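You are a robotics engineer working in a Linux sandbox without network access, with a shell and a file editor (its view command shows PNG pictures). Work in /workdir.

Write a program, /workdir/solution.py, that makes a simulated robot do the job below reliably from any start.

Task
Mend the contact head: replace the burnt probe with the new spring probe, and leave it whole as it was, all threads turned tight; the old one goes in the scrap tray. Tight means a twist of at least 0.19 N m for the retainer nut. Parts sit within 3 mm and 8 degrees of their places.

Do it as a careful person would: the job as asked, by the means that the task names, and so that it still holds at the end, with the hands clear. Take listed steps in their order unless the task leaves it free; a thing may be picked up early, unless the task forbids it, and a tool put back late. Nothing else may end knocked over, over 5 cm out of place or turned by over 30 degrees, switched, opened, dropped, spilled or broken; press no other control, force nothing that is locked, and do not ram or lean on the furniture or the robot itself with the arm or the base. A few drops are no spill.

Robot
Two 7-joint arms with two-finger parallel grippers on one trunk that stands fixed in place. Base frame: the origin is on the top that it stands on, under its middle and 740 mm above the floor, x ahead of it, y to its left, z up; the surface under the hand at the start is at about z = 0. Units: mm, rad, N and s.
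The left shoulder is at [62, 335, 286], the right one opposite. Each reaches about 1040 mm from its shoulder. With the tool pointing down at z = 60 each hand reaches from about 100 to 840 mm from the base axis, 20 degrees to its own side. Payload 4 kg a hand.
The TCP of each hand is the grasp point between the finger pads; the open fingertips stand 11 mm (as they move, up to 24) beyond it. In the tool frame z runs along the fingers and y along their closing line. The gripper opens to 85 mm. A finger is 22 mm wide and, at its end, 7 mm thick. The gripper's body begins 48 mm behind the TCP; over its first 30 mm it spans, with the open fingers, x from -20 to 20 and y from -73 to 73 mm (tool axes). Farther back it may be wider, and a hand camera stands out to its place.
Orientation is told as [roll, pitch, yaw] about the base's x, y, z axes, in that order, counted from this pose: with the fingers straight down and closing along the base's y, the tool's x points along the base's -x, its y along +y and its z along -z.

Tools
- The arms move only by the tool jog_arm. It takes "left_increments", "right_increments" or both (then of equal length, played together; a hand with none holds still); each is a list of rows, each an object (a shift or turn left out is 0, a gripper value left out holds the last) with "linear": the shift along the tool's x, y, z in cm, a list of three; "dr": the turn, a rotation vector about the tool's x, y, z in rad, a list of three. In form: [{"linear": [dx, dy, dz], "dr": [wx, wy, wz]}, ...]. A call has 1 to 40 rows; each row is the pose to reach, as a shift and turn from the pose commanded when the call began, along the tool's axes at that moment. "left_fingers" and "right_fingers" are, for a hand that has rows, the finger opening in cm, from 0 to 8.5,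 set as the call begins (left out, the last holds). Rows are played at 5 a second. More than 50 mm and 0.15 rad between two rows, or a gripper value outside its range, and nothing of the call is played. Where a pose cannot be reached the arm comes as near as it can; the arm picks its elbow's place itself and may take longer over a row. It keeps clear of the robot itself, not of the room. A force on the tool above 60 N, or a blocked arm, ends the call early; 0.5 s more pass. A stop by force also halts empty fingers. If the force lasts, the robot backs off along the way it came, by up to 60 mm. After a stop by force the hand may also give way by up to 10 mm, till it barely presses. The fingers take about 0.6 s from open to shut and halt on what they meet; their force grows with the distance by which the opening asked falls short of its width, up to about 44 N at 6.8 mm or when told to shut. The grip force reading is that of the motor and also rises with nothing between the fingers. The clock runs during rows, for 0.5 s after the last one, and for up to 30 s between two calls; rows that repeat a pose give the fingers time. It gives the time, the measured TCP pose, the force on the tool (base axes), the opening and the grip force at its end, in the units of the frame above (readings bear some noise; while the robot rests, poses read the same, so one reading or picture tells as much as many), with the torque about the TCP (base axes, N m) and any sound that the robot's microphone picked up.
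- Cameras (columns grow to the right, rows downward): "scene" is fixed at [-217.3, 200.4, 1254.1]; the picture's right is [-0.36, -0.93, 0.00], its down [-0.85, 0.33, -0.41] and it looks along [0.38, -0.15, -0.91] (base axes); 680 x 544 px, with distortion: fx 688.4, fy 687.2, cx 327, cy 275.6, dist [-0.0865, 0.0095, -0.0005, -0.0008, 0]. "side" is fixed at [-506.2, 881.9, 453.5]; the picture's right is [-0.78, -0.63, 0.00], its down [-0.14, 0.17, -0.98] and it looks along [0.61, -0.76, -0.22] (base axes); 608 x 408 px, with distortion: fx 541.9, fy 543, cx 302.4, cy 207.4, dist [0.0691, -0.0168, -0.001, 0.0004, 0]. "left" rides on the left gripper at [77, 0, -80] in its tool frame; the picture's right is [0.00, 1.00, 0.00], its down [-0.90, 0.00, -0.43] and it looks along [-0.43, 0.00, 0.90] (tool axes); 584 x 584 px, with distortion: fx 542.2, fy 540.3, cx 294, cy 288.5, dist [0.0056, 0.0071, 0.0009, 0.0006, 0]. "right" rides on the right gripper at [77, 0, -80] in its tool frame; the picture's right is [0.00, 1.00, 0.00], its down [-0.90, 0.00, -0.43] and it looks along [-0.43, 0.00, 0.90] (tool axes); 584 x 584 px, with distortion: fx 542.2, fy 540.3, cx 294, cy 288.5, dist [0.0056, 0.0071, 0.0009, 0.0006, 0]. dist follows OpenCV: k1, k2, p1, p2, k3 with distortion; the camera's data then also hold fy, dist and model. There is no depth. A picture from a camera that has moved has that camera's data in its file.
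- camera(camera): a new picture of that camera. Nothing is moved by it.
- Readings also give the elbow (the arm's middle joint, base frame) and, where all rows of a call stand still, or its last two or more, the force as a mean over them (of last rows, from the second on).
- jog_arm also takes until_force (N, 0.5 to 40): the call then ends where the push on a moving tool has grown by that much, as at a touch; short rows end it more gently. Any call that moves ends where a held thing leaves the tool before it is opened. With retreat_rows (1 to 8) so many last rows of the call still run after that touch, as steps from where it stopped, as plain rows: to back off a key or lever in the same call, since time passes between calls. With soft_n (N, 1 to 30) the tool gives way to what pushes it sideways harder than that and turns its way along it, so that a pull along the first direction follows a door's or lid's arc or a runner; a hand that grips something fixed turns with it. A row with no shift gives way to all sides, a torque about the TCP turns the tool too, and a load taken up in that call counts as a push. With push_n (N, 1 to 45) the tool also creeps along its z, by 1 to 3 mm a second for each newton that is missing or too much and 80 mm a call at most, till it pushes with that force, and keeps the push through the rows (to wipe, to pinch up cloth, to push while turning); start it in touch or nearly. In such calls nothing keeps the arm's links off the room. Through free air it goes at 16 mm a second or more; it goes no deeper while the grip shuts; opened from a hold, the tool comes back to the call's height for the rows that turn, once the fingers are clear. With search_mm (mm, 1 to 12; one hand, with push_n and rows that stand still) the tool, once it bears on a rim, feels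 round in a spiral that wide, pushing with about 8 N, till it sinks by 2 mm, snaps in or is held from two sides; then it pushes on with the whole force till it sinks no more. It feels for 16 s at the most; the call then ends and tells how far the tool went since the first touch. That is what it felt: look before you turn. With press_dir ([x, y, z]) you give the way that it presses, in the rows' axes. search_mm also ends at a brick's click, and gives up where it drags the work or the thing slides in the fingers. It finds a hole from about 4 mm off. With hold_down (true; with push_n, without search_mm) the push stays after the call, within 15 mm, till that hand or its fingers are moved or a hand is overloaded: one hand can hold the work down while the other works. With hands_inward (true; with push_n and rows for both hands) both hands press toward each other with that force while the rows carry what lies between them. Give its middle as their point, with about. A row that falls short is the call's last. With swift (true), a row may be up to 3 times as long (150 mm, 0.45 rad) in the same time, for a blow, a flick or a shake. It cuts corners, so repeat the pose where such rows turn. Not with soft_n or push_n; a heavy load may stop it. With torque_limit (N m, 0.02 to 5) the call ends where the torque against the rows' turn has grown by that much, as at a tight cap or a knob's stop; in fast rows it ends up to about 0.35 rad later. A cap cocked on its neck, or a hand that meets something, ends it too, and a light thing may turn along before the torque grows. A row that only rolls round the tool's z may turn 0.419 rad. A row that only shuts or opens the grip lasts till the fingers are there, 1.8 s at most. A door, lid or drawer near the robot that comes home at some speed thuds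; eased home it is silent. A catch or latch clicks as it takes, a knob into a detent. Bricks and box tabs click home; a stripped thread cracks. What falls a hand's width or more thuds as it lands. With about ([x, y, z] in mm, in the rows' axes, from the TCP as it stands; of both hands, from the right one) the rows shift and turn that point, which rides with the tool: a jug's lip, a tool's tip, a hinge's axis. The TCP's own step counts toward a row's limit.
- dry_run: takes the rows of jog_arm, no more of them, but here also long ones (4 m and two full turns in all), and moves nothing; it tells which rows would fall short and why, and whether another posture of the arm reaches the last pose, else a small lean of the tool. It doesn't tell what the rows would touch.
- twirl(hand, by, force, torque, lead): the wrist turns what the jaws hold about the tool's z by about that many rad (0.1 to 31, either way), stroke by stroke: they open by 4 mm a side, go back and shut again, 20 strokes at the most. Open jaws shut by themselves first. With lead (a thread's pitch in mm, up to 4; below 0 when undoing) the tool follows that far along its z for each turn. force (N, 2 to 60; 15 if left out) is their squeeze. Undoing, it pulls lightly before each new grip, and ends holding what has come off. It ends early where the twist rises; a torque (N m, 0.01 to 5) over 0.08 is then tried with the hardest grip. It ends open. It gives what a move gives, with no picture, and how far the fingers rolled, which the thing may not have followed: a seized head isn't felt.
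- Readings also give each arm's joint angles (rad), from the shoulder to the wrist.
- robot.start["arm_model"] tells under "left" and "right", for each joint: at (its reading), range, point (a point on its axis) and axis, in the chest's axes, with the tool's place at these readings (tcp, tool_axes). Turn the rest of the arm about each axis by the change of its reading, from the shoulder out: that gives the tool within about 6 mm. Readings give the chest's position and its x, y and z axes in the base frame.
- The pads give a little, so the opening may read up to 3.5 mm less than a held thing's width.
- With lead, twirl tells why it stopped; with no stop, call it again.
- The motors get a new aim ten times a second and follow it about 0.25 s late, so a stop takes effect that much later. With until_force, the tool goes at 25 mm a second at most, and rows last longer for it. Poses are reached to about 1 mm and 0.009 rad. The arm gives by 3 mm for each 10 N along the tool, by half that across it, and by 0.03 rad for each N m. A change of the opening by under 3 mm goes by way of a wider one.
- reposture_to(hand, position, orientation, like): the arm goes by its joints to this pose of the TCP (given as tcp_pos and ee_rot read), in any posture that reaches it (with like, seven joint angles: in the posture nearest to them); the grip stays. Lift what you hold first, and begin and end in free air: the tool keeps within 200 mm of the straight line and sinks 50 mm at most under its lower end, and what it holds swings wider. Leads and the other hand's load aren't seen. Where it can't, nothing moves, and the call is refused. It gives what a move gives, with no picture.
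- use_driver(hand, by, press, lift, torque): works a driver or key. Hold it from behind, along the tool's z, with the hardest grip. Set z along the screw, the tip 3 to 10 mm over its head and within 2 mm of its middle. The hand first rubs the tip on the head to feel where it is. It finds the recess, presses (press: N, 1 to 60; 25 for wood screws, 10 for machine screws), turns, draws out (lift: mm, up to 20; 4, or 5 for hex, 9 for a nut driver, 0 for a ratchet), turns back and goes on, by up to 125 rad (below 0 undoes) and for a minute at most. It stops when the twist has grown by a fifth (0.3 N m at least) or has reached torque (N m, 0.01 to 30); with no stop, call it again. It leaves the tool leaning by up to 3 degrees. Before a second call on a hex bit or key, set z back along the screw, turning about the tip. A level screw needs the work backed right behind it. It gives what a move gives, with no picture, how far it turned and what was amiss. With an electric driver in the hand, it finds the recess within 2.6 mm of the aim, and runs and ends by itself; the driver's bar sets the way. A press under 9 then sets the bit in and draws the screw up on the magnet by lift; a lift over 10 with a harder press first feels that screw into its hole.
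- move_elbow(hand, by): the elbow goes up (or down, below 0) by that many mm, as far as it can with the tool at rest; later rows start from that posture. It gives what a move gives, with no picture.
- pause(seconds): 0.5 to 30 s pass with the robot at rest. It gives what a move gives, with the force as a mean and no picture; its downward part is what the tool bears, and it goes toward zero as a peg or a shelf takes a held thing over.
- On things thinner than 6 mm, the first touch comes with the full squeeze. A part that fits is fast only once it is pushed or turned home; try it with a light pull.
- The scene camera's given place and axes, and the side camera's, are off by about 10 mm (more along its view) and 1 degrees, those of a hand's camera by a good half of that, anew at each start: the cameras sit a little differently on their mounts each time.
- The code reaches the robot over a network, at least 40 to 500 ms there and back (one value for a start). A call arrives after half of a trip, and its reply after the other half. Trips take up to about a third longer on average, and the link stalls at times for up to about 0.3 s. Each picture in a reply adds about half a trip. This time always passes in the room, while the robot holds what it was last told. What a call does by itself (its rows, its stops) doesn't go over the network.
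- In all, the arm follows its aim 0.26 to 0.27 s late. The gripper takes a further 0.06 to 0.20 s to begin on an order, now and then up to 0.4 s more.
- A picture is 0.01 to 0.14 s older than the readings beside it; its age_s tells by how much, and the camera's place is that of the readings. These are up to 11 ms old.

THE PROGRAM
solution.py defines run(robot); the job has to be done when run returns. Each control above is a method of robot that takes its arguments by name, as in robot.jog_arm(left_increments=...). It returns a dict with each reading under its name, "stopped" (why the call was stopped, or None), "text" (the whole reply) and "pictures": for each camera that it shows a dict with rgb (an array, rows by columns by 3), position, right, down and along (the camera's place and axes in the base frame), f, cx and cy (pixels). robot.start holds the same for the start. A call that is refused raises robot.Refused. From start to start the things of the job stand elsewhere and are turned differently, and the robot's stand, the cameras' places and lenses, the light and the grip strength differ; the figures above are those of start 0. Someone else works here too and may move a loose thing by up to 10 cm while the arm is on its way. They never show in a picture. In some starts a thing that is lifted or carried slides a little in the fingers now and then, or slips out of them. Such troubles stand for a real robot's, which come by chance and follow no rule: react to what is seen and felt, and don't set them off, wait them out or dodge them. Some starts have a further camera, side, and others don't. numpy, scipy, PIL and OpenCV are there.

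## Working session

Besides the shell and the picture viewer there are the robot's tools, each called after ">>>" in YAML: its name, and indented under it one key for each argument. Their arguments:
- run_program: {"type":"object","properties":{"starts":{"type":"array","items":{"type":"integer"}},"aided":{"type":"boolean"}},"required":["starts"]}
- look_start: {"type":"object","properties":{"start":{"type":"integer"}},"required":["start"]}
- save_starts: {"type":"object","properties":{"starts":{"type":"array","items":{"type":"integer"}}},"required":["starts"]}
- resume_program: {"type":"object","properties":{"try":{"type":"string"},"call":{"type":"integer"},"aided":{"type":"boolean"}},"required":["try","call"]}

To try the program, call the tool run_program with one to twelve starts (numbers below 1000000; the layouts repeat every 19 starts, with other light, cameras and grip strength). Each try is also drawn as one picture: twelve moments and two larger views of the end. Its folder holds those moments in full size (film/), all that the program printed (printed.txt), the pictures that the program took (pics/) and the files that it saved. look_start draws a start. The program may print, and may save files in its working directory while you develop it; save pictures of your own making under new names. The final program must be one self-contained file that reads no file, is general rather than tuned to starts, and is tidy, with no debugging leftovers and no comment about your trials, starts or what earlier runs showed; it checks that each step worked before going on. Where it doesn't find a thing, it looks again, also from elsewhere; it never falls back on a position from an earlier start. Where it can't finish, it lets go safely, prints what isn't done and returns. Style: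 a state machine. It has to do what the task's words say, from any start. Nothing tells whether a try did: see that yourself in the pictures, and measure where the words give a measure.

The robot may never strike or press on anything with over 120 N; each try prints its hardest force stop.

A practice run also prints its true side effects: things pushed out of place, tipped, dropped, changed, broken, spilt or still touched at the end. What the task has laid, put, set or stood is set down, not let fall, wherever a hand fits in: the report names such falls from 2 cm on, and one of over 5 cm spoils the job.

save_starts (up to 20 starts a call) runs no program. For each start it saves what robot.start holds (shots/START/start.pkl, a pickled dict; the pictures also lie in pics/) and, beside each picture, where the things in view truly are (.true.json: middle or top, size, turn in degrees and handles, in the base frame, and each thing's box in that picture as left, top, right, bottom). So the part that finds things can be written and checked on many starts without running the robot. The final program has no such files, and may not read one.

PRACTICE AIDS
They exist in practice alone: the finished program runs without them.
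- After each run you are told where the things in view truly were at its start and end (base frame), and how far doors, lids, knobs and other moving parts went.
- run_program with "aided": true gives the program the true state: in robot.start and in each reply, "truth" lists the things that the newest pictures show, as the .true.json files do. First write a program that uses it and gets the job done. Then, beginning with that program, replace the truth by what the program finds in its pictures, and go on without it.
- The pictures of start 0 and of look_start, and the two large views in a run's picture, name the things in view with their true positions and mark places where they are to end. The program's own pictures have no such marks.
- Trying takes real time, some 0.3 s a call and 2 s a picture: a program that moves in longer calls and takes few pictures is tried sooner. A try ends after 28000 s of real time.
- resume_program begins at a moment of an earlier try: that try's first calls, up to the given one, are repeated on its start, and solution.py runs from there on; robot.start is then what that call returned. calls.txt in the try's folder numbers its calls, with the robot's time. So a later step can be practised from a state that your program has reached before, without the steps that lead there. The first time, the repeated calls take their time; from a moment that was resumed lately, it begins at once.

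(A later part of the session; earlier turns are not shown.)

```bash
cd /workdir; cat src/g_place.py src/h_hand.py
```

```text
# ---------------------------------------------------------------- the workplace

GOOD_SCORE = {HEAD: 0.6, LEAFLET: 0.6, TRAY: 0.6, BLOCK: 0.7, NEW: 0.5}
WORTH_A_LOOK = {GUARD: 0.25, NUT: 0.25, RETAINER: 0.3, OLD: 0.03, NEW: 0.03}
GOOD_MATCH = {GUARD: 0.3, NUT: 0.35, RETAINER: 0.5, OLD: 0.3, NEW: 0.2}


class Workplace:
    """What is known of the bench, and the moves and looks that build on it."""

    def __init__(self, robot):
        self.robot = robot
        self.arm, self.idle = Arm(robot, 'right'), Arm(robot, 'left')
        self.where = {}          # the pose of each thing that is not in the hand
        self.overviews = []      # views that show which parts of the bench are bare
        self.ends = None         # how far the bench is known to reach either way along the head
        self.load = None         # the part in the hand,
        self.grip = None         # its pose in the tool frame
        self.span = None         # and its width between the pads

    # Moving about

    def robot_solids(self):
        return TRUNK + arm_solids(self.arm, True) + arm_solids(self.idle, False)

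    def walls(self):
        """Solids for the walls that may stand behind the leaflet and beyond the known ends of the bench."""
        if HEAD not in self.where:
            return []
        head = self.where[HEAD]
        middles = [(end + 2000 * np.sign(end), 0) for end in self.ends]
        if LEAFLET in self.where:
            behind = moved(inverse(head) @ self.where[LEAFLET], [0, 220, 0])[1]
            middles.append((0, behind + 2000 * np.sign(behind)))
        return [(head @ frame(*middle), np.full(3, 2000), 0.0) for middle in middles]

    def measure_bench(self):
        """Put the bench's ends beyond the head, the working arm and all the mat that the overviews show."""
        head, ticks = self.where[HEAD], np.arange(-1500, 1501, 20)
        arm = moved(inverse(head), [self.arm.shoulder, self.arm.home[:3]])[:, 0]
        reached = np.r_[-420, 420, arm - 160, arm + 160]
        if self.overviews:
            bare = self.bare(moved(head, lattice(ticks, range(-300, 301, 20), [0])))
            reached = np.r_[reached, ticks[bare.reshape(len(ticks), -1).sum(1) > 4]]
        self.ends = reached.min(), reached.max()

    def solids(self, skip=()):
        return self.robot_solids() + self.walls() + [
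            solid for shape, pose in self.where.items() if shape not in skip for solid in shape.solids(pose)]

    def balls(self, opening=None):
        if self.load:
            return np.r_[hand_balls(self.span), load_balls(self.load, self.grip)]
        return hand_balls(self.arm.opening if opening is None else opening)

    def room(self, stances, balls, skip=()):
        """The least gap at each stance; far below zero where it is out of reach."""
        slack = self.arm.links(stances)[2]
        return np.where(slack > 0, clearance(self.arm, stances, balls, self.solids(skip)), 1000 * slack - 500)

    def awkwardness(self, stances):
        """How far each stance is from a relaxed wrist and from the hand's present heading."""
        twist = wrap(stances[..., 3] - self.arm.azimuth(stances))
        return (np.abs(twist) + 0.5 * np.abs(twist + self.arm.roll_sense * self.arm.joints[6])
                + 4 * np.maximum(0, 0.3 - self.arm.links(stances)[2]))

    def travel(self, goal, opening=None):
        """Go to a stance by a way that clears everything; gives whether there was one."""
        arm, balls, solids = self.arm, self.balls(opening), self.solids() + [BENCH]
        for margin in (14, 4):
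            if self.room(goal, balls) <= margin:
                continue
            for ways in arm.routes(goal):
                ways = ways[arm.can_follow(ways)]
                clear = ways[clearance(arm, ways, balls, solids).min(1) > margin]
                if len(clear):
                    way = clear[0]
                    arm.follow([[stance_of(arm.aim), way[0]], way[:CROSSING], way[CROSSING:]],
                               25 if self.load else 40, opening=opening)
                    arm.keep_elbow_up()
                    return True
            height = OVER_ALL + max(0.0, (balls[:, 2] + balls[:, 3]).max() - 35)
            over = raised(goal, max(0.0, height - goal[2]))
            if self.room(np.linspace(over, goal, 12), balls).min() > margin and gaps(over[:3], self.walls()) > 150:
                arm.rise(height)
                if not arm.reposture(tool_poses(over), arm.posture(over)):
                    return False
                arm.line(goal, opening=opening)
                return True
        return False

    def travel_to_one(self, stances, opening=None):
        """Go to the first of these stances that can be got to; gives its index."""
        for index, stance in enumerate(stances[:6]):
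            if self.travel(stance, opening):
                return index
        raise Trouble('there is no clear way for the hand')

    # Looking

    def viewpoints(self, target, distance, headings, tilt):
        """Stances from which the camera has the target in the middle of its picture."""
        stances = np.array([[0, 0, 0, heading, tilt] for heading in headings], float)
        cameras = tool_poses(stances) @ self.arm.mount
        stances[:, :3] = target - cameras[:, :3, 2] * distance - cameras[:, :3, 3]
        return stances

    def look_from(self, stances):
        """A view from the first of these stances that has room; None if none has."""
        opening = None if self.load else WIDE_OPEN
        for stance in stances[self.room(stances, self.balls(opening)) > 15][:3]:
            if self.travel(stance, opening):
                return self.arm.look()
        return None

    def overview(self, target):
        """A view of a place on the bench from high over it."""
        headings = self.arm.azimuth(target) + np.array([0, 0.5, -0.5, 1, -1, 1.5, -1.5, 2, -2])
        stances = np.concatenate([self.viewpoints(np.r_[target[:2], 0], 440, headings, tilt)
                                  for tilt in (0.44, 0.2, 0.0, 0.7)])
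        view = self.look_from(stances[stances[:, 2] > OVER_ALL - 20])
        self.overviews += [view] if view else []
        if HEAD in self.where:
            self.measure_bench()
        return view

    def look_round(self, target, distance):
        """Views of a place from four sides."""
        views = []
        for side in (-1.95, -0.65, 0.65, 1.95):
            headings = self.arm.azimuth(target) + side + np.array([0, 0.35, -0.35])
            kinds = (-0.15, 0), (0.1, 0), (0.44, 40), (-0.15, 150), (0.2, 150)
            views.append(self.look_from(np.concatenate([self.viewpoints(target, distance + more, headings, tilt)
                                                        for tilt, more in kinds])))
        return [view for view in views if view]

    def sweep(self, start, radius=800):
        """Overviews of the bench round a point, the nearest first, each with the place that it looks at."""
        places = np.r_[[start * [1, 1, 0]], lattice(range(-20, 901, 230), range(-750, 501, 250), [0])]
        distances = length(places - places[0])
        for index in ranked(distances, distances < radius):
            view = (index == 0 or gaps(places[index], self.walls()) > 60) and self.overview(places[index])
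            if view:
                yield view, places[index]

    def others(self, shape):
        return [piece for other, pose in self.where.items() if other is not shape for piece in other.at(pose)]

    def spot(self, shape, views, centre, radius):
        """Note where a shape stands upright on the bench in these views; gives whether it does."""
        hiding = self.others(shape)
        yaws = [0.0] if shape.round else np.arange(0, np.pi, 0.1)
        pose, score = search(views, plain_marks(shape), centre, radius, 2.5 if shape.round else 5, yaws, hiding)
        if score < GOOD_SCORE[shape]:
            return False
        pose, share = refine(shape, pose, views, hiding)
        if share > 0.35:
            self.where[shape] = pose
        return share > 0.35

    def find_tray(self):
        start = self.where.get(TRAY, self.where[HEAD])[:3, 3]
        if not any(self.spot(TRAY, [view], place, 280) for view, place in self.sweep(start)):
            raise Trouble('the scrap tray is not to be seen', weight=8)

    def sighting(self, part, views, centre, radius, ruled_out=()):
        """What these views say about a part within a radius of a place."""
        alike = [moved(pose, lattice(*np.transpose([-half - rounding, half + rounding])))
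                 for pose, half, rounding in self.robot_solids()]
        alike += [moved(self.where[shape], piece) for shape, pieces in LOOKALIKES[part].items()
                  if shape in self.where for piece in pieces]
        return Sighting(part, views, centre, radius, [*alike, *ruled_out], self.others(part))

    def confirm(self, part):
        """Check from where the hand is that an upright part stands where it should, and correct its pose."""
        view, pose = self.arm.look(), self.where[part]
        if part is GUARD:
            sighting = self.sighting(part, [view], pose[:3, 3], 130)
            fit = sighting.improve(pose[None], 6)[0]
            there = sighting.match(fit) > 0.4 and length(fit[:2, 3] - pose[:2, 3]) < 8
        else:
            eye = view.camera[:2, 3]
            hiding = [piece for piece in self.others(part) if part is NUT or piece[:, 2].max() > 35
                      and length(piece[:, :2].mean(0) - eye) < length(pose[:2, 3] - eye)]
            fit, share = refine(part, pose, [view], hiding)
            there = share > 0.5
            self.where[part] = fit if there else pose
        if not there:
            raise Trouble(f'the {part.name} is not where it should be')

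    def hints(self, part, last, ruled_out):
        """Places at which a part that was last known at a point may be, each with a radius and the views of it."""
        head, radius = self.where[HEAD][:3, 3], part.size.max() / 2 + 55
        for index, (view, place) in enumerate(self.sweep(last)):
            for _ in range(2):
                sighting = self.sighting(part, [view], place, 330, ruled_out)
                pose = max(sighting.at_rest(), key=lambda found: found[1])[0]
                if sighting.match(pose) < WORTH_A_LOOK[part]:
                    break
                middle = moved(pose, part.middle)
                yield middle, radius, [view] + self.look_round(middle, 330 if radius > 100 else 250)
                ruled_out.append(drum(radius - 50, 0, part.size[2], *middle[:2]))
            if index == 0 and length(last[:2] - head[:2]) < 180:
                yield head, 130, [view] + self.look_round(head + [0, 0, 50], 300)

    def locate(self, part, seats):
        """Find a part wherever and however it lies, which may be at one of the seats; gives the sighting."""
        last, ruled_out = self.where.pop(part), []
        try:
            for centre, radius, views in self.hints(part, moved(last, part.middle), ruled_out):
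                sighting = self.sighting(part, views, centre, radius)
                pose = sighting.best_pose(seats, self.solids())
                if sighting.match(pose) > GOOD_MATCH[part]:
                    last = part.likeness(pose, last)
                    return sighting
            raise Trouble(f'the {part.name} is not to be seen', weight=8)
        finally:
            self.where[part] = last

    def bare(self, points):
        """Whether some overview shows bare bench at each of these points."""
        return np.max([sample(cv2.blur(view.colour('bench'), (5, 5)) * view.open_to_view(), view.project(points))
                       for view in self.overviews], axis=0) > 0.6

    def line_of_sight(self, stances, target, skip):
        """How far other things keep from the hand camera's line through a target down to the bench."""
        eyes = (tool_poses(stances) @ self.arm.mount)[..., :3, 3]
        ground = eyes + (target - eyes) * (eyes[..., 2] / (eyes[..., 2] - np.asarray(target)[..., 2]))[..., None]
        return gaps(np.linspace(eyes, ground, 16), self.solids(skip)).min(0)


# ---------------------------------------------------------------- handling parts

HOVER = 70.0     # the height over a grasp from which a part is looked at
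SLIDE = 9.0      # how far a part may have slid down in the fingers
PITCH = 1.25     # of the nut's thread


def upright_grasps(part, pose, count, tilt=0.0):
    """So many stances, spread evenly round an upright part, that put the pads on it."""
    stances = np.array([[*pose[:3, 3], yaw_of(pose) + turn, tilt] for turn in np.arange(count) * 2 * np.pi / count])
    stances[:, 2] += part.tips + 11 * abs(np.sin(tilt)) + 6 * np.cos(tilt)
    stances[:, :3] -= (finger_tip(part.width) - 6) * tool_poses(stances)[:, :3, 2]
    return stances


class Handler(Workplace):
    """Picks parts up, carries them and sets them down, and checks each of these."""

    def __init__(self, robot):
        super().__init__(robot)
        self.on_head = set()
        self.socket = 0.0        # where along the head the burnt probe sits
        self.shunned = []        # places on the bench that have proved unfit for a part
        self.fumbles = 0         # troubles since the fingers last got hold of a part

    def seat(self, part, turn=0.0):
        return self.where[HEAD] @ frame(self.socket if part in (OLD, NEW) else 0, 0, SEATS[part], turn)

    def mount(self, part, top=None):
        """Note that a part sits on the head, with its top at its proper height or at this one."""
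        self.where[part] = self.seat(part)
        if top:
            self.where[part][2, 3] = top - part.size[2]
        self.on_head.add(part)

    def head_top(self):
        return max(piece[:, 2].max() for shape in (HEAD, *self.on_head) for piece in shape.at(self.where[shape]))

    def feel_top(self, pose, point, below=12):
        """The height at which the shut fingers meet something near a point of a part; lower than it if they don't."""
        tip = finger_tip(0)
        stances = np.array([[*moved(pose, point) + [0, 0, tip], yaw_of(pose) + turn * np.pi / 2, 0] for turn in range(4)])
        stances = stances[np.argsort(self.awkwardness(stances))]
        stance = stances[self.travel_to_one(raised(stances, HOVER), 0)]
        self.arm.feel_for(stance[2], below)
        height = self.arm.stance[2] - tip
        self.arm.line(raised(stance, HOVER), 15)
        return height

    def feel_guard_on_head(self):
        """The heights felt over the two ends of the guard's seat."""
        return np.array([self.feel_top(self.seat(GUARD), [x, 0, GUARD.size[2]]) for x in (-50, 50)])

    # Taking

    def grasps(self, part, tilt=0.0):
        """The stances with room that put the pads on an upright part, the easiest first."""
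        pose, mounted = self.where[part], part in self.on_head
        stances = upright_grasps(part, pose, 24 if part is NUT or part.round and not mounted else 2, tilt)
        skip = [HEAD, *self.on_head] if mounted else [part]
        room = self.room(np.linspace(stances, raised(stances, HOVER), 4), hand_balls(part.opening), skip).min(0)
        sight = self.line_of_sight(raised(stances, HOVER), moved(pose, part.middle), skip)
        cost = self.awkwardness(stances) + 0.4 * np.maximum(0, 15 - room) + 0.15 * np.maximum(0, 15 - sight)
        if not part.round:
            cost += 2 * self.awkwardness(stance_of(self.seat(part) @ inverse(pose) @ tool_poses(stances)))
        return stances[ranked(cost, room > 2)]

    def take(self, part, tilt=0.0):
        """Take an upright part off the head or the bench."""
        stances = self.grasps(part, tilt)
        stance = stances[self.travel_to_one(raised(stances, HOVER), part.opening)]
        if part not in self.on_head:
            before = self.where[part]
            self.confirm(part)
            stance[:2] += self.where[part][:2, 3] - before[:2, 3]
            stance[3] += 0 if part.round else wrap(yaw_of(self.where[part]) - yaw_of(before))
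        self.reach_down(part, stance)
        if part is NUT and part in self.on_head:
            self.unscrew()
        self.close_on(part)
        self.draw_out()

    def reach_down(self, part, stance):
        """Bring the open fingers from over a part down round it."""
        self.arm.line(raised(stance, HOVER), 5)
        self.arm.trim(raised(stance, HOVER))
        if self.arm.feel_down(stance[2], 6, 5):
            raise Trouble(f'the fingers met something over the {part.name}')
        self.arm.trim(stance)

    def nut_lifts(self):
        """Whether the nut between the fingers follows a light pull; if it does not, it is let go."""
        arm, level = self.arm, stance_of(self.arm.aim)
        arm.fingers(0)
        if not arm.lift(8, 1, until_force=4):
            return True
        arm.line(level, 2)
        arm.fingers(NUT.width + 10)
        return False

    def unscrew(self):
        """Turn the nut between the fingers till it is off its thread."""
        arm, pose = self.arm, self.where[NUT]
        gripped = arm.stance[2] - pose[2, 3]
        for _ in range(10):
            if pose[2, 3] < NUT_ON_STUD - 1 or not self.nut_lifts():
                arm.twirl(by=-31, force=25, lead=-PITCH)
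            pose[2, 3] = arm.stance[2] - gripped
            if arm.width < NUT.width + 3:
                return
        raise Trouble('the nut does not come off its thread', weight=4)

    def close_on(self, part):
        self.arm.fingers(0)
        grip, axis = part.pinched(inverse(self.arm.pose) @ self.where[part])
        if abs(self.arm.width - part.size[axis]) > 3.5:
            raise Trouble(f'the fingers did not close on the {part.name}')
        self.load, self.grip, self.span, self.fumbles = part, grip, part.size[axis], 0
        self.on_head.discard(part)
        del self.where[part]

    def load_pose(self):
        return self.arm.pose @ self.grip

    def holding(self):
        return self.arm.width > self.span - 4

    def check_hold(self):
        if not self.holding():
            raise Trouble(f'the {self.load.name} has left the fingers')

    def draw_out(self):
        """Lift the load straight up, clear of the head if it is at the head; let it be if it sticks."""
        part, corners = self.load, moved(self.load_pose(), self.load.corners)
        at_head = gaps(moved(self.load_pose(), part.filling) * [1, 1, 0], HEAD.solids(self.where[HEAD])).min() < 5
        rise = max(6.0, (self.head_top() + 4 if at_head else 16) - corners[:, 2].min())
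        if self.arm.lift(rise, 4, until_force=20):
            self.release(8)
            raise Trouble(f'the {part.name} does not come free')
        self.arm.lift(14, 10)
        self.check_hold()

    # Setting down

    def holds_for(self, poses):
        """The stances that bring the load to these poses."""
        return stance_of(poses @ inverse(self.grip))

    def bring_over(self, poses, height):
        """Carry the load to this height over the first of these poses that can be got to; gives that pose."""
        pose = poses[self.travel_to_one(raised(self.holds_for(poses), height))]
        self.check_hold()
        return pose

    def release(self, by):
        part, self.load = self.load, None
        self.where[part] = self.load_pose()
        self.arm.fingers(min(WIDE_OPEN, self.span + by))

    def let_go(self):
        """Open the fingers on a load that rests, and leave it upward."""
        self.release(FINGER_PLAY)
        self.arm.lift(HOVER, 15)

    def set_down(self, pose):
        """Lower the load from over a pose on a level surface till it rests there, and leave it."""
        part, stance = self.load, self.holds_for(pose)
        touched = self.arm.feel_for(stance[2], 25)
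        self.check_hold()
        early = self.arm.stance[2] - stance[2]
        if not touched or early > SLIDE:
            self.shunned.append(pose[:3, 3])
            self.grip = inverse(self.arm.pose) @ frame(z=-np.clip(early, -20, 20)) @ self.load_pose()
            raise Trouble(f'the {part.name} did not come to rest where it should')
        reached = self.load_pose()
        self.let_go()
        self.where[part] = frame(yaw=yaw_of(reached @ inverse(pose))) @ pose
        self.where[part][:2, 3] = reached[:2, 3]

    def parking_places(self, rest):
        """Poses like this one on bare bench near the head where the load is in nothing's way, the best first."""
        part, head = self.load, self.where[HEAD]
        ticks = np.arange(-396, 397, 18)
        places = moved(head, lattice(ticks, ticks, [0]))
        for place in self.shunned:
            places = places[length(places[:, :2] - place[:2]) > 50]
        turns = [frame(yaw=self.arm.stance[3] - self.holds_for(rest)[3] + yaw) @ rest for yaw in np.arange(8) * np.pi / 4]
        poses = np.tile(turns, (len(places), 1, 1))
        poses[:, :3, 3] += np.repeat(places, len(turns), axis=0)
        ring = np.r_[outer_points(part.at(rest), 12), inner_points(part.at(rest)) * [1, 1, 0]]
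        stances, rings = self.holds_for(poses), carried(poses @ inverse(rest), ring)
        apart = gaps(rings, TRUNK + [solid for shape, pose in self.where.items() for solid in shape.solids(pose)]).min(-1)
        if NEW in self.where and NEW not in self.on_head:
            apart = np.minimum(apart, gaps(rings, NEW.solids(self.where[NEW])).min(-1) - 30)
        slack = self.arm.links(np.array([stances, raised(stances, HOVER)]))[2].min(0)
        cost = (length(poses[:, :2, 3] - head[:2, 3]) + 25 * self.awkwardness(stances)
                + 4 * np.maximum(0, 45 - apart) + 300 * np.maximum(0, 0.5 - slack))

        best = ranked(cost, (apart > 12) & (slack > 0))[:3000]
        poses, stances, bare = poses[best], stances[best], self.bare(rings[best]).all(-1)
        room = self.room(np.linspace(stances, raised(stances, HOVER), 3), hand_balls(self.span + FINGER_PLAY)).min(0)
        sight = self.line_of_sight(raised(stances, HOVER), poses[:, :3, 3] * [1, 1, 0], ())
        return poses[ranked(cost[best] + 4 * (np.maximum(0, 40 - room) + np.maximum(0, 30 - sight)), bare & (room > 16))]

    def put_on_head(self, turns, rest):
        """Lower the load onto the head, turned by one of these angles; its underside has to sink to the height rest."""
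        arm, part = self.arm, self.load
        seats = np.array([self.seat(part, turn) for turn in turns])
        seats[:, 2, 3] = rest
        cost = self.awkwardness(self.holds_for(seats)) + (0 if part.round else 10 * np.asarray(turns))
        over = self.head_top() + 8 - rest
        stance = self.holds_for(self.bring_over(seats[np.argsort(cost)], over + 10))
        arm.line(raised(stance, over), 5)
        arm.trim(raised(stance, over))
        arm.snapped = False
        for attempt in range(4):
            if attempt:
                arm.play([arm.aim] * 3, push_n=8, search_mm=4)
            touched = arm.feel_down(stance[2] - 6, 5)
            self.check_hold()
            if not touched:
                break
            if part is not GUARD and arm.stance[2] < stance[2] + SLIDE:
                return
            if part is GUARD and (arm.snapped or arm.stance[2] < stance[2] + 4.5):
                arm.feel_down(stance[2] - 10, 20, 1)
                return
        raise Trouble(f'the {part.name} does not go into its place')
```

```bash
cd /workdir; cat src/i_keep.py src/j_job.py
```

```text
# ---------------------------------------------------------------- retrieving parts that have fallen or moved

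def landings(part, grips, span):
    """A part's rests, the nearest to upright first, and for each grip and rest the gap that stays under the hand."""
    rests = np.array([part.turned(rest, spin) for rest in part.rests for spin in (0, np.pi)])
    tools = rests @ inverse(grips)[..., None, :, :]
    return rests, np.where(np.abs(stance_of(tools)[..., 4]) < 0.92, bench_gap(tools, span), -999)


class Retriever(Handler):
    """Finds a part that is not where it should be and stands it up again, in several turns if need be."""

    def __init__(self, robot):
        super().__init__(robot)
        self.random = np.random.default_rng(0)

    def find(self, part):
        """Find out where and how a part lies, and whether it sits on the head; gives whether that is sure."""
        seat = self.seat(part)
        self.on_head.discard(part)
        if part is GUARD and length(moved(self.where[part], part.middle)[:2] - seat[:2, 3]) < 90:
            last = self.where.pop(part)
            try:
                tops = self.feel_guard_on_head()
            finally:
                self.where[part] = last
            if np.all(np.abs(tops - SEATS[part] - part.size[2] - 3) < 6):
                self.mount(part, tops.mean())
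                return True
        sighting = self.locate(part, {GUARD: [], NUT: [seat, seat @ frame(z=NUT_ON_STUD - SEATS[NUT])]}.get(part, [seat]))
        pose = self.where[part]
        offset = inverse(seat) @ pose
        if length(offset[:2, 3]) < 4 and abs(offset[2, 3]) < 12 and offset[2, 2] > 0.98:
            self.mount(part, self.feel_top(seat, [0, 0, 28]) if part is NUT else None)
        elif part is GUARD and np.abs(pose[2, 1:3]).max() > 0.98 and self.on_bench(part):
            return self.feel_how_guard_rests(sighting)
        return True

    def feel_how_guard_rests(self, sighting):
        """Pictures of the clear guard leave it open which side is up; gives whether its height tells."""
        (upright, _), _, (on_side, _), _ = sighting.at_rest(self.solids([GUARD]))
        _, wide, high = GUARD.size
        top = self.feel_top(upright, [0, 0, high], high - wide + 10)
        if abs(top - wide) < 3:
            self.where[GUARD] = GUARD.likeness(on_side, self.where[GUARD])
        elif abs(top - high) < 3 or top < wide:
            self.where[GUARD] = GUARD.turned(upright, roll=np.pi * (top < wide))
        else:
            return False
        return True

    def on_bench(self, part):
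        return moved(self.where[part], part.corners)[:, 2].min() < 2.5

    def in_tray(self, part):
        middle = moved(inverse(self.where[TRAY]) @ self.where[part], part.middle)
        return bool(np.all(np.abs(middle) < [57, 42, 32]))

    def stands_free(self, part):
        """Whether a part stands upright on the bench with room to grasp it; if so, its pose is set level."""
        pose = self.where[part]
        if pose[2, 2] < 0.99 or not self.on_bench(part):
            return False
        self.where[part] = frame(*moved(pose, part.middle)[:2], 0, yaw_of(pose))
        return len(self.grasps(part)) > 0

    def pinches_at(self, part, pose, heading):
        """Random pinches at one heading that clear the bench: their stances, their costs and the part's width in them.

        The cost tells above all how far from upright the part can then be set down.
        """
        count, level = 1200, tool_poses([*moved(pose, part.middle), heading, 0])
        grip, axis = part.pinched(inverse(level) @ pose)
        squared, span = level @ grip, part.size[axis]
        holds, tip = moved(squared, part.holds[axis]), finger_tip(span)
        stances = np.c_[self.random.choice(holds, count), np.full(count, heading), self.random.uniform(-0.9, 1.15, count)]
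        pads = self.random.uniform([-9, 0, tip - 28], [9, 0, tip], (count, 3))
        stances[:, :3] -= np.einsum('nij,nj->ni', tool_poses(stances)[:, :3, :3], pads)
        stances[:, 2] += np.maximum(0, 1.8 - tip_height(tool_poses(stances), span))
        tools = tool_poses(stances)

        x, _, z = np.moveaxis(carried(inverse(tools), holds), -1, 0)
        contact = np.clip(np.minimum.reduce([11 - np.abs(x), tip - z, z - tip + 36]), 0, 4).sum(1)
        x, _, z = np.moveaxis(carried(inverse(tools), moved(squared, part.filling)), -1, 0)
        in_palm = ((np.abs(x) < 20) & (z < tip - 40)).any(1)
        gap = landings(part, inverse(tools) @ squared, span)[1]
        rank = (gap > 1.5).argmax(1)
        gap = gap[np.arange(count), rank]
        cost = 100 * (rank // 2) + 30 / np.sqrt(1 + contact) + np.maximum(0, 5 - gap)
        best = ranked(cost, (contact > 4) & ~in_palm & (gap > 1.5) & (bench_gap(tools, span) > 1.5))
        return stances[best], cost[best], span

    def pinches(self, part, pose):
        """The like for each heading from which a part at this pose can be pinched."""
        if part.round and abs(pose[2, 2]) > 0.95:
            headings = np.arange(16) * np.pi / 8
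        else:
            headings = [np.arctan2(pose[0, axis], -pose[1, axis]) + turn
                        for axis in (1, 2) if abs(pose[2, axis]) < 0.45 for turn in (0, np.pi)]
        return [self.pinches_at(part, pose, heading) for heading in headings]

    def best_pinches(self, part):
        """The stances, the best first, and the opening of the best set of pinches that have room where a part lies."""
        pose, choice = self.where[part], (np.inf, [], 0)
        for (stances, cost, span), play in itertools.product(self.pinches(part, pose), (FINGER_PLAY, 10)):
            opening, cost = min(WIDE_OPEN, span + play), cost + self.awkwardness(stances) + 0.3 * (FINGER_PLAY - play)
            ways = np.linspace(stances, raised(stances, HOVER), 5)
            room = np.minimum(self.room(ways, hand_balls(opening), [part]).min(0), self.room(stances, hand_balls(span), [part]))
            own = clearance(self.arm, ways, hand_balls(opening), part.solids(pose)).min(0)
            cost += 0.5 * np.maximum(0, 12 - room)
            best = ranked(cost, (room > 1.5) & (own > 0))
            if len(best) and cost[best[0]] < choice[0]:
                choice = cost[best[0]], stances[best], opening
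        return choice[1:]

    def sequels(self, part, rest):
        """Some of the stances that would bring a part on from a rest."""
        if rest[2, 2] > 0.99:
            return upright_grasps(part, rest, 12 if part.round else 2)
        stances, cost = (np.concatenate(column) for column in list(zip(*self.pinches(part, rest)))[:2])
        return self.random.choice(stances[cost < cost.min() + 15], 24)

    def put_aside(self):
        """Set the load down on free bench as near to upright as the grip allows, with room for taking it again."""
        part = self.load
        rests, gap = landings(part, self.grip, self.span)
        for rest in rests[gap >= min(0.0, gap.max())]:
            places = self.parking_places(rest)
            if len(places):
                stances = stance_of((places @ inverse(rest))[:, None] @ tool_poses(self.sequels(part, rest)))
                room = self.room(np.array([stances, raised(stances, HOVER)]), hand_balls(part.opening)).min(0)
                fit = np.minimum(((room > 14) & (self.arm.links(stances)[2] > 0.1)).mean(1), 0.2)
                return self.set_down(self.bring_over(places[np.argsort(-fit, kind='stable')], 50))
        raise Trouble(f'there is no bare place for the {part.name}')

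    def tumble(self, part):
        """Pinch a part as it lies and put it aside; gives whether there was a pinch for it."""
        stances, opening = self.best_pinches(part)
        if len(stances):
            self.shunned.append(moved(self.where[part], part.middle))
            self.reach_down(part, stances[self.travel_to_one(raised(stances, HOVER), opening)])
            self.close_on(part)
            self.draw_out()
            self.put_aside()
        return len(stances) > 0

    def on_edge(self, part):
        return part is RETAINER and abs(self.where[part][2, 1]) > 0.98 and self.on_bench(part)

    def nudge(self, part):
        """Push a part toward open bench with the shut fingers, or over if it is on edge; gives whether there was room."""
        pose = self.where[part]
        count, balls, filling = 2500, hand_balls(0), moved(pose, part.filling)
        angles, headings = self.random.uniform(0, 2 * np.pi, (2, count))
        points = self.random.choice(filling, count) + self.random.uniform([-5, -5, -12], [5, 5, -4], (count, 3))
        if self.on_edge(part):
            angles = yaw_of(pose) + np.pi / 2 * np.sign(angles - np.pi)
            points = moved(pose, part.middle + np.outer(self.random.uniform(-25, 25, count), [1, 0, 0])) + [0, 0, 7]
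        touches = np.c_[points, headings, self.random.choice([0, 0, -0.4, 0.4], count)]
        touches[:, :3] -= finger_tip(0) * tool_poses(touches)[:, :3, 2]
        touches[:, 2] += np.maximum(points[:, 2], 2) - tip_height(tool_poses(touches), 0)
        ways = np.c_[np.cos(angles), np.sin(angles), np.zeros((count, 3))]
        starts, ends = touches - ways * self.random.uniform(15, 60, (count, 1)), touches + ways * 25
        room = np.minimum(self.room(np.linspace(starts, raised(starts, HOVER), 5), balls).min(0) - 3,
                          self.room(np.linspace(starts, ends, 8), balls, [part]).min(0))
        solids = self.solids([part])
        freedom = sum(np.minimum(gaps(filling[::3] + ways[:, None, :3] * shift, solids).min(1), 30) for shift in (8, 20, 40))
        cost = 3 * self.awkwardness(starts) + 0.2 * length(ends - starts) + 20 * np.abs(starts[:, 4]) - freedom
        best = ranked(cost, room > 2)
        if len(best):
            index = best[self.travel_to_one(raised(starts[best], HOVER), 0)]
            self.reach_down(part, starts[index])
            self.arm.line(ends[index], 4, until_force=8)
            self.arm.lift(HOVER, 10)
        return len(best) > 0

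    def free_hand(self):
        """End up with an empty hand over everything."""
        arm = self.arm
        arm.settle()
        arm.aim = tool_poses(arm.stance)
        if self.load and self.holding():
            self.draw_out()
            self.put_aside()
        else:
            if self.load:
                self.where[self.load], self.load = self.load_pose(), None
            arm.fingers(min(WIDE_OPEN, arm.width + 8))
        arm.rise(220)

    def retrieve(self, part):
        """Find a part and get it to where it can be taken, unless it is the burnt probe and lies in the tray."""
        stubborn = self.fumbles % 3 == 0 and self.fumbles > 0
        for _ in range(8):
            stubborn |= not self.find(part) or self.on_edge(part)
            if part in self.on_head or part is OLD and self.in_tray(part) or self.stands_free(part) and not stubborn:
                return
            if not (stubborn and self.nudge(part) or self.tumble(part) or self.nudge(part)):
                break
            stubborn = False
            self.arm.rise(220)
        raise Trouble(f'the {part.name} cannot be stood up', weight=4)


# ---------------------------------------------------------------- the job

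TIGHT = 0.19     # N m
PATIENCE = 20    # the weight of troubles after which the job is given up

# The states in their order, each with the part that it handles.
STEPS = {'find_head': None, 'ready_arms': None, 'survey': None, 'calibrate_camera': None, 'find_tray_and_spare': None,
         'remove_guard': GUARD, 'remove_nut': NUT, 'remove_retainer': RETAINER, 'find_burnt_probe': None,
         'scrap_burnt_probe': OLD, 'fit_new_probe': NEW, 'fit_retainer': RETAINER, 'fit_nut': NUT,
         'tighten_nut': NUT, 'fit_guard': GUARD, 'withdraw': None}


class Job(Retriever):
    """The state machine. Each state does one step, checks it and names the next state.

    A trouble in any state leads to recover, and from there back to that state.
    """

    def __init__(self, robot):
        super().__init__(robot)
        self.interrupted = None

    def run(self):
        state, patience = self.find_head, PATIENCE
        while state:
            try:
                state = state()
            except (Trouble, self.robot.Refused) as trouble:
                print(f'Trouble: {trouble}.')
                self.interrupted = self.interrupted if state == self.recover else state
                self.fumbles += 1
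                patience -= getattr(trouble, 'weight', 1)
                state = self.recover if patience > 0 else self.give_up

    def recover(self):
        self.free_hand()
        part = STEPS[self.interrupted.__name__]
        if part:
            self.retrieve(part)
        return self.interrupted

    def give_up(self):
        def leave_it_below():
            if self.load:
                self.arm.feel_down(0, 4, 3)
                self.let_go()
            self.arm.rise()

        for way_out in (self.free_hand, leave_it_below):
            try:
                way_out()
            except (Trouble, self.robot.Refused) as trouble:
                print(f'Trouble: {trouble}.')
        names = list(STEPS)
        print('Not done:', ', '.join(names[names.index(self.interrupted.__name__):]).replace('_', ' '))

    # Getting to know the bench

    def first_views(self):
        """Batches of views for finding the head: those at hand, one past the raised arms, then of the whole bench."""
        arms = {arm.side: arm for arm in (self.arm, self.idle)}
        if not self.interrupted:
            yield [View(picture, arms.get(name)) for name, picture in self.robot.start['pictures'].items() if name != 'side']
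        for arm in arms.values():
            arm.park()
        yield [View(self.robot.camera(camera='scene')['pictures']['scene'])]
        self.arm.ready()
        for view, _ in self.sweep(self.arm.home[:3], 350):
            yield [view]

    def find_head(self):
        self.where = {}
        for views in self.first_views():
            pose, score = max((search([view], head_marks(), (400, 0), 640, 5, np.arange(0, np.pi, 0.1)) for view in views),
                              key=lambda found: found[1])
            if score > GOOD_SCORE[HEAD]:
                self.place_head(pose)
                return self.ready_arms
        raise Trouble('the contact head is not to be seen', weight=10)

    def place_head(self, pose):
        """Note the pose of the whole head with all that sits on it."""
        self.where[HEAD] = pose
        for probe, socket in zip(SEATED, SOCKETS):
            self.where[probe] = pose @ frame(socket, 0, SEATS[OLD])
        self.on_head = set(SEATED)
        for part in (RETAINER, NUT, GUARD):
            self.mount(part)
        self.measure_bench()

    def find_leaflet(self):
        views = self.overviews
        pose, score = search(views, leaflet_marks(), self.where[HEAD][:2, 3], 420, 10, np.arange(0, 2 * np.pi, 0.07))
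        if score > GOOD_SCORE[LEAFLET]:
            self.where[LEAFLET] = refine(LEAFLET, pose, views, (), (30, 30, 0.1), (24, 10, 4))[0]

    def ready_arms(self):
        self.idle.park()
        self.arm.ready()
        return self.survey

    def survey(self):
        rough = self.where[HEAD]
        self.overviews = []
        for along in (0, -220, 220):
            self.overview(moved(rough, [along, 0, 0]))
        if not self.overviews:
            raise Trouble('the hand cannot get over the contact head', weight=5)
        head, score = search(self.overviews, head_marks(), rough[:2, 3], 100, 3, np.arange(0, np.pi, 0.04))
        if score < GOOD_SCORE[HEAD]:
            if self.interrupted:
                raise Trouble('the contact head is not where it seemed to be', weight=5)
            self.interrupted = self.survey
            return self.find_head
        self.place_head(head)
        self.find_leaflet()
        return self.calibrate_camera

    def calibrate_camera(self):
        head, views = self.where[HEAD], []
        azimuth = self.arm.azimuth(head[:3, 3])
        twists = sorted(wrap(yaw_of(head) + (np.arange(8) + 0.4 * self.fumbles) * np.pi / 4 - azimuth))
        for index, twist in enumerate(twists):
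            kinds = [(0.44, 290, 10), (0.0, 215, 30)][::1 if index % 2 else -1] + [(0.2, 290, 10), (-0.3, 240, 30)]
            views.append(self.look_from(np.concatenate([
                self.viewpoints(moved(head, [0, 0, z]), distance, [azimuth + twist], tilt) for tilt, distance, z in kinds])))
        views = [view for view in views if view]
        head, share = calibrate(self.arm, head, self.overviews + views)
        if len(views) < 3 or share < 0.7:
            raise Trouble('the head does not look as it should', weight=3)
        self.place_head(head)
        self.overviews += views
        self.find_leaflet()
        return self.find_tray_and_spare

    def find_tray_and_spare(self):
        centre = self.where[HEAD][:2, 3]
        if not self.spot(TRAY, self.overviews, centre, 420):
            self.find_tray()
        self.spot(BLOCK, self.overviews, centre, 420)
        if not self.spot(NEW, self.overviews, centre, 420):
            self.where[NEW] = self.where[HEAD]
            self.locate(NEW, [])
        return self.remove_guard

    # Opening the head

    def remove(self, part):
        if part in self.on_head:
            self.take(part)
            self.put_aside()
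            self.confirm(part)

    def remove_guard(self):
        self.remove(GUARD)
        return self.remove_nut

    def remove_nut(self):
        self.remove(NUT)
        return self.remove_retainer

    def remove_retainer(self):
        self.remove(RETAINER)
        return self.find_burnt_probe

    def brass_at_sockets(self):
        """How much brass shows at each socket of the open head, from one side after another."""
        head = self.where[HEAD]
        headings = yaw_of(head) + np.pi / 2 + np.array([0, np.pi, 0.5, np.pi + 0.5, -0.5, np.pi - 0.5])
        stances = self.viewpoints(moved(head, [0, 0, 60]), 190, headings, 0.0)
        for stance in stances[np.argsort(self.awkwardness(stances) + [0, 0, 1, 1, 1, 1])]:
            view = self.look_from(stance[None])
            if view:
                brass, shown = view.colour('brass'), view.open_to_view()
                masks = [view.cover([moved(head, drum(5, 48, 62, x))]) * shown for x in SOCKETS]
                yield np.array([(brass * mask).sum() / max(mask.sum(), 1) for mask in masks])

    def find_burnt_probe(self):
        for brass in self.brass_at_sockets():
            if brass.min() < 0.4 * np.sort(brass)[1]:
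                self.socket, burnt = SOCKETS[brass.argmin()], SEATED[brass.argmin()]
                self.on_head.remove(burnt)
                del self.where[burnt]
                self.mount(OLD)
                return self.scrap_burnt_probe
        raise Trouble('no probe stands out as burnt', weight=8)

    def tray_places(self, grip):
        """Poses in the tray that the burnt probe can be stood at in this grip, the best first."""
        tray = self.where[TRAY]
        poses = np.array([tray @ frame(x, y, TRAY.FLOOR, turn) for x in (0, -15, 15, -30, 30) for y in (0, -12, 12)
                          for turn in np.arange(24) * np.pi / 12])
        stances = stance_of(poses @ inverse(grip))
        room = self.room(np.linspace(stances, raised(stances, HOVER), 3), hand_balls(OLD.opening)).min(0)
        cost = length(poses[:, :2, 3] - tray[:2, 3]) / 10 + self.awkwardness(stances) + 0.5 * np.maximum(0, 14 - room)
        return poses[ranked(cost, room > 6)]

    def tilt_for_tray(self):
        """The least tilt of the hand with which it can both take the burnt probe and stand it in the tray."""
        for tilt in (0.0, 0.2, -0.2, 0.35, -0.35, 0.5, -0.5):
            for stance in self.grasps(OLD, tilt)[:1]:
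                if len(self.tray_places(inverse(tool_poses(stance)) @ self.where[OLD])) >= 12:
                    return tilt
        raise Trouble('the scrap tray is out of reach', weight=4)

    def scrap_burnt_probe(self):
        self.find_tray()
        if self.in_tray(OLD):
            return self.fit_new_probe
        self.take(OLD, self.tilt_for_tray())
        self.set_down(self.bring_over(self.tray_places(self.grip), 50))
        self.confirm(OLD)
        return self.scrap_burnt_probe

    # Closing the head

    def fit(self, part):
        """Take a part, put it into its seat and leave it there."""
        self.take(part)
        self.put_on_head((0, np.pi), SEATS[part])
        self.let_go()
        self.mount(part)

    def fit_new_probe(self):
        self.fit(NEW)
        index = SOCKETS.index(self.socket)
        if not any(brass[index] > 0.6 * np.median(brass) for brass in self.brass_at_sockets()):
            raise Trouble('the new probe is not in its socket')
        return self.fit_retainer

    def fit_retainer(self):
        self.fit(RETAINER)
        seat = self.where[RETAINER]
        pose, share = refine(RETAINER, seat, [self.arm.look()])
        if share < 0.5 or length(pose[:2, 3] - seat[:2, 3]) > 3:
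            raise Trouble('the retainer is not in its seat')
        return self.fit_nut

    def fit_nut(self):
        self.take(NUT)
        self.put_on_head(np.arange(12) * np.pi / 6, NUT_ON_STUD)
        return self.tighten_nut

    def nut_resists(self):
        """Whether the nut between the fingers stands a twist that is well over tight."""
        arm = self.arm
        arm.fingers(0)
        stopped = arm.play([arm.aim @ frame(yaw=0.01 * row) for row in range(1, 31)], torque_limit=1.3 * TIGHT)
        twist = abs(arm.moment[2])
        arm.fingers(NUT.width + 10)
        return 'torque' in stopped or twist > 1.1 * TIGHT

    def tighten_nut(self):
        if self.load is not NUT:
            return self.fit_nut
        self.load = None
        self.mount(NUT)
        if not any('stopped' in self.arm.twirl(by=31, force=15, lead=PITCH, torque=1.6 * TIGHT) and self.nut_resists()
                   for _ in range(10)):
            raise Trouble('the nut does not get tight')
        self.arm.lift(HOVER, 15)
        if abs(self.feel_top(self.seat(NUT), [0, 0, NUT.size[2]]) - SEATS[NUT] - NUT.size[2]) > 1.8:
            raise Trouble('the nut is not down on the retainer')
        return self.fit_guard

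    def fit_guard(self):
        self.fit(GUARD)
        if np.abs(self.feel_guard_on_head() - SEATS[GUARD] - GUARD.size[2]).max() > 1.8:
            raise Trouble('the guard is not down in its seat')
        return self.withdraw

    def withdraw(self):
        self.arm.rise()


def run(robot):
    Job(robot).run()
```

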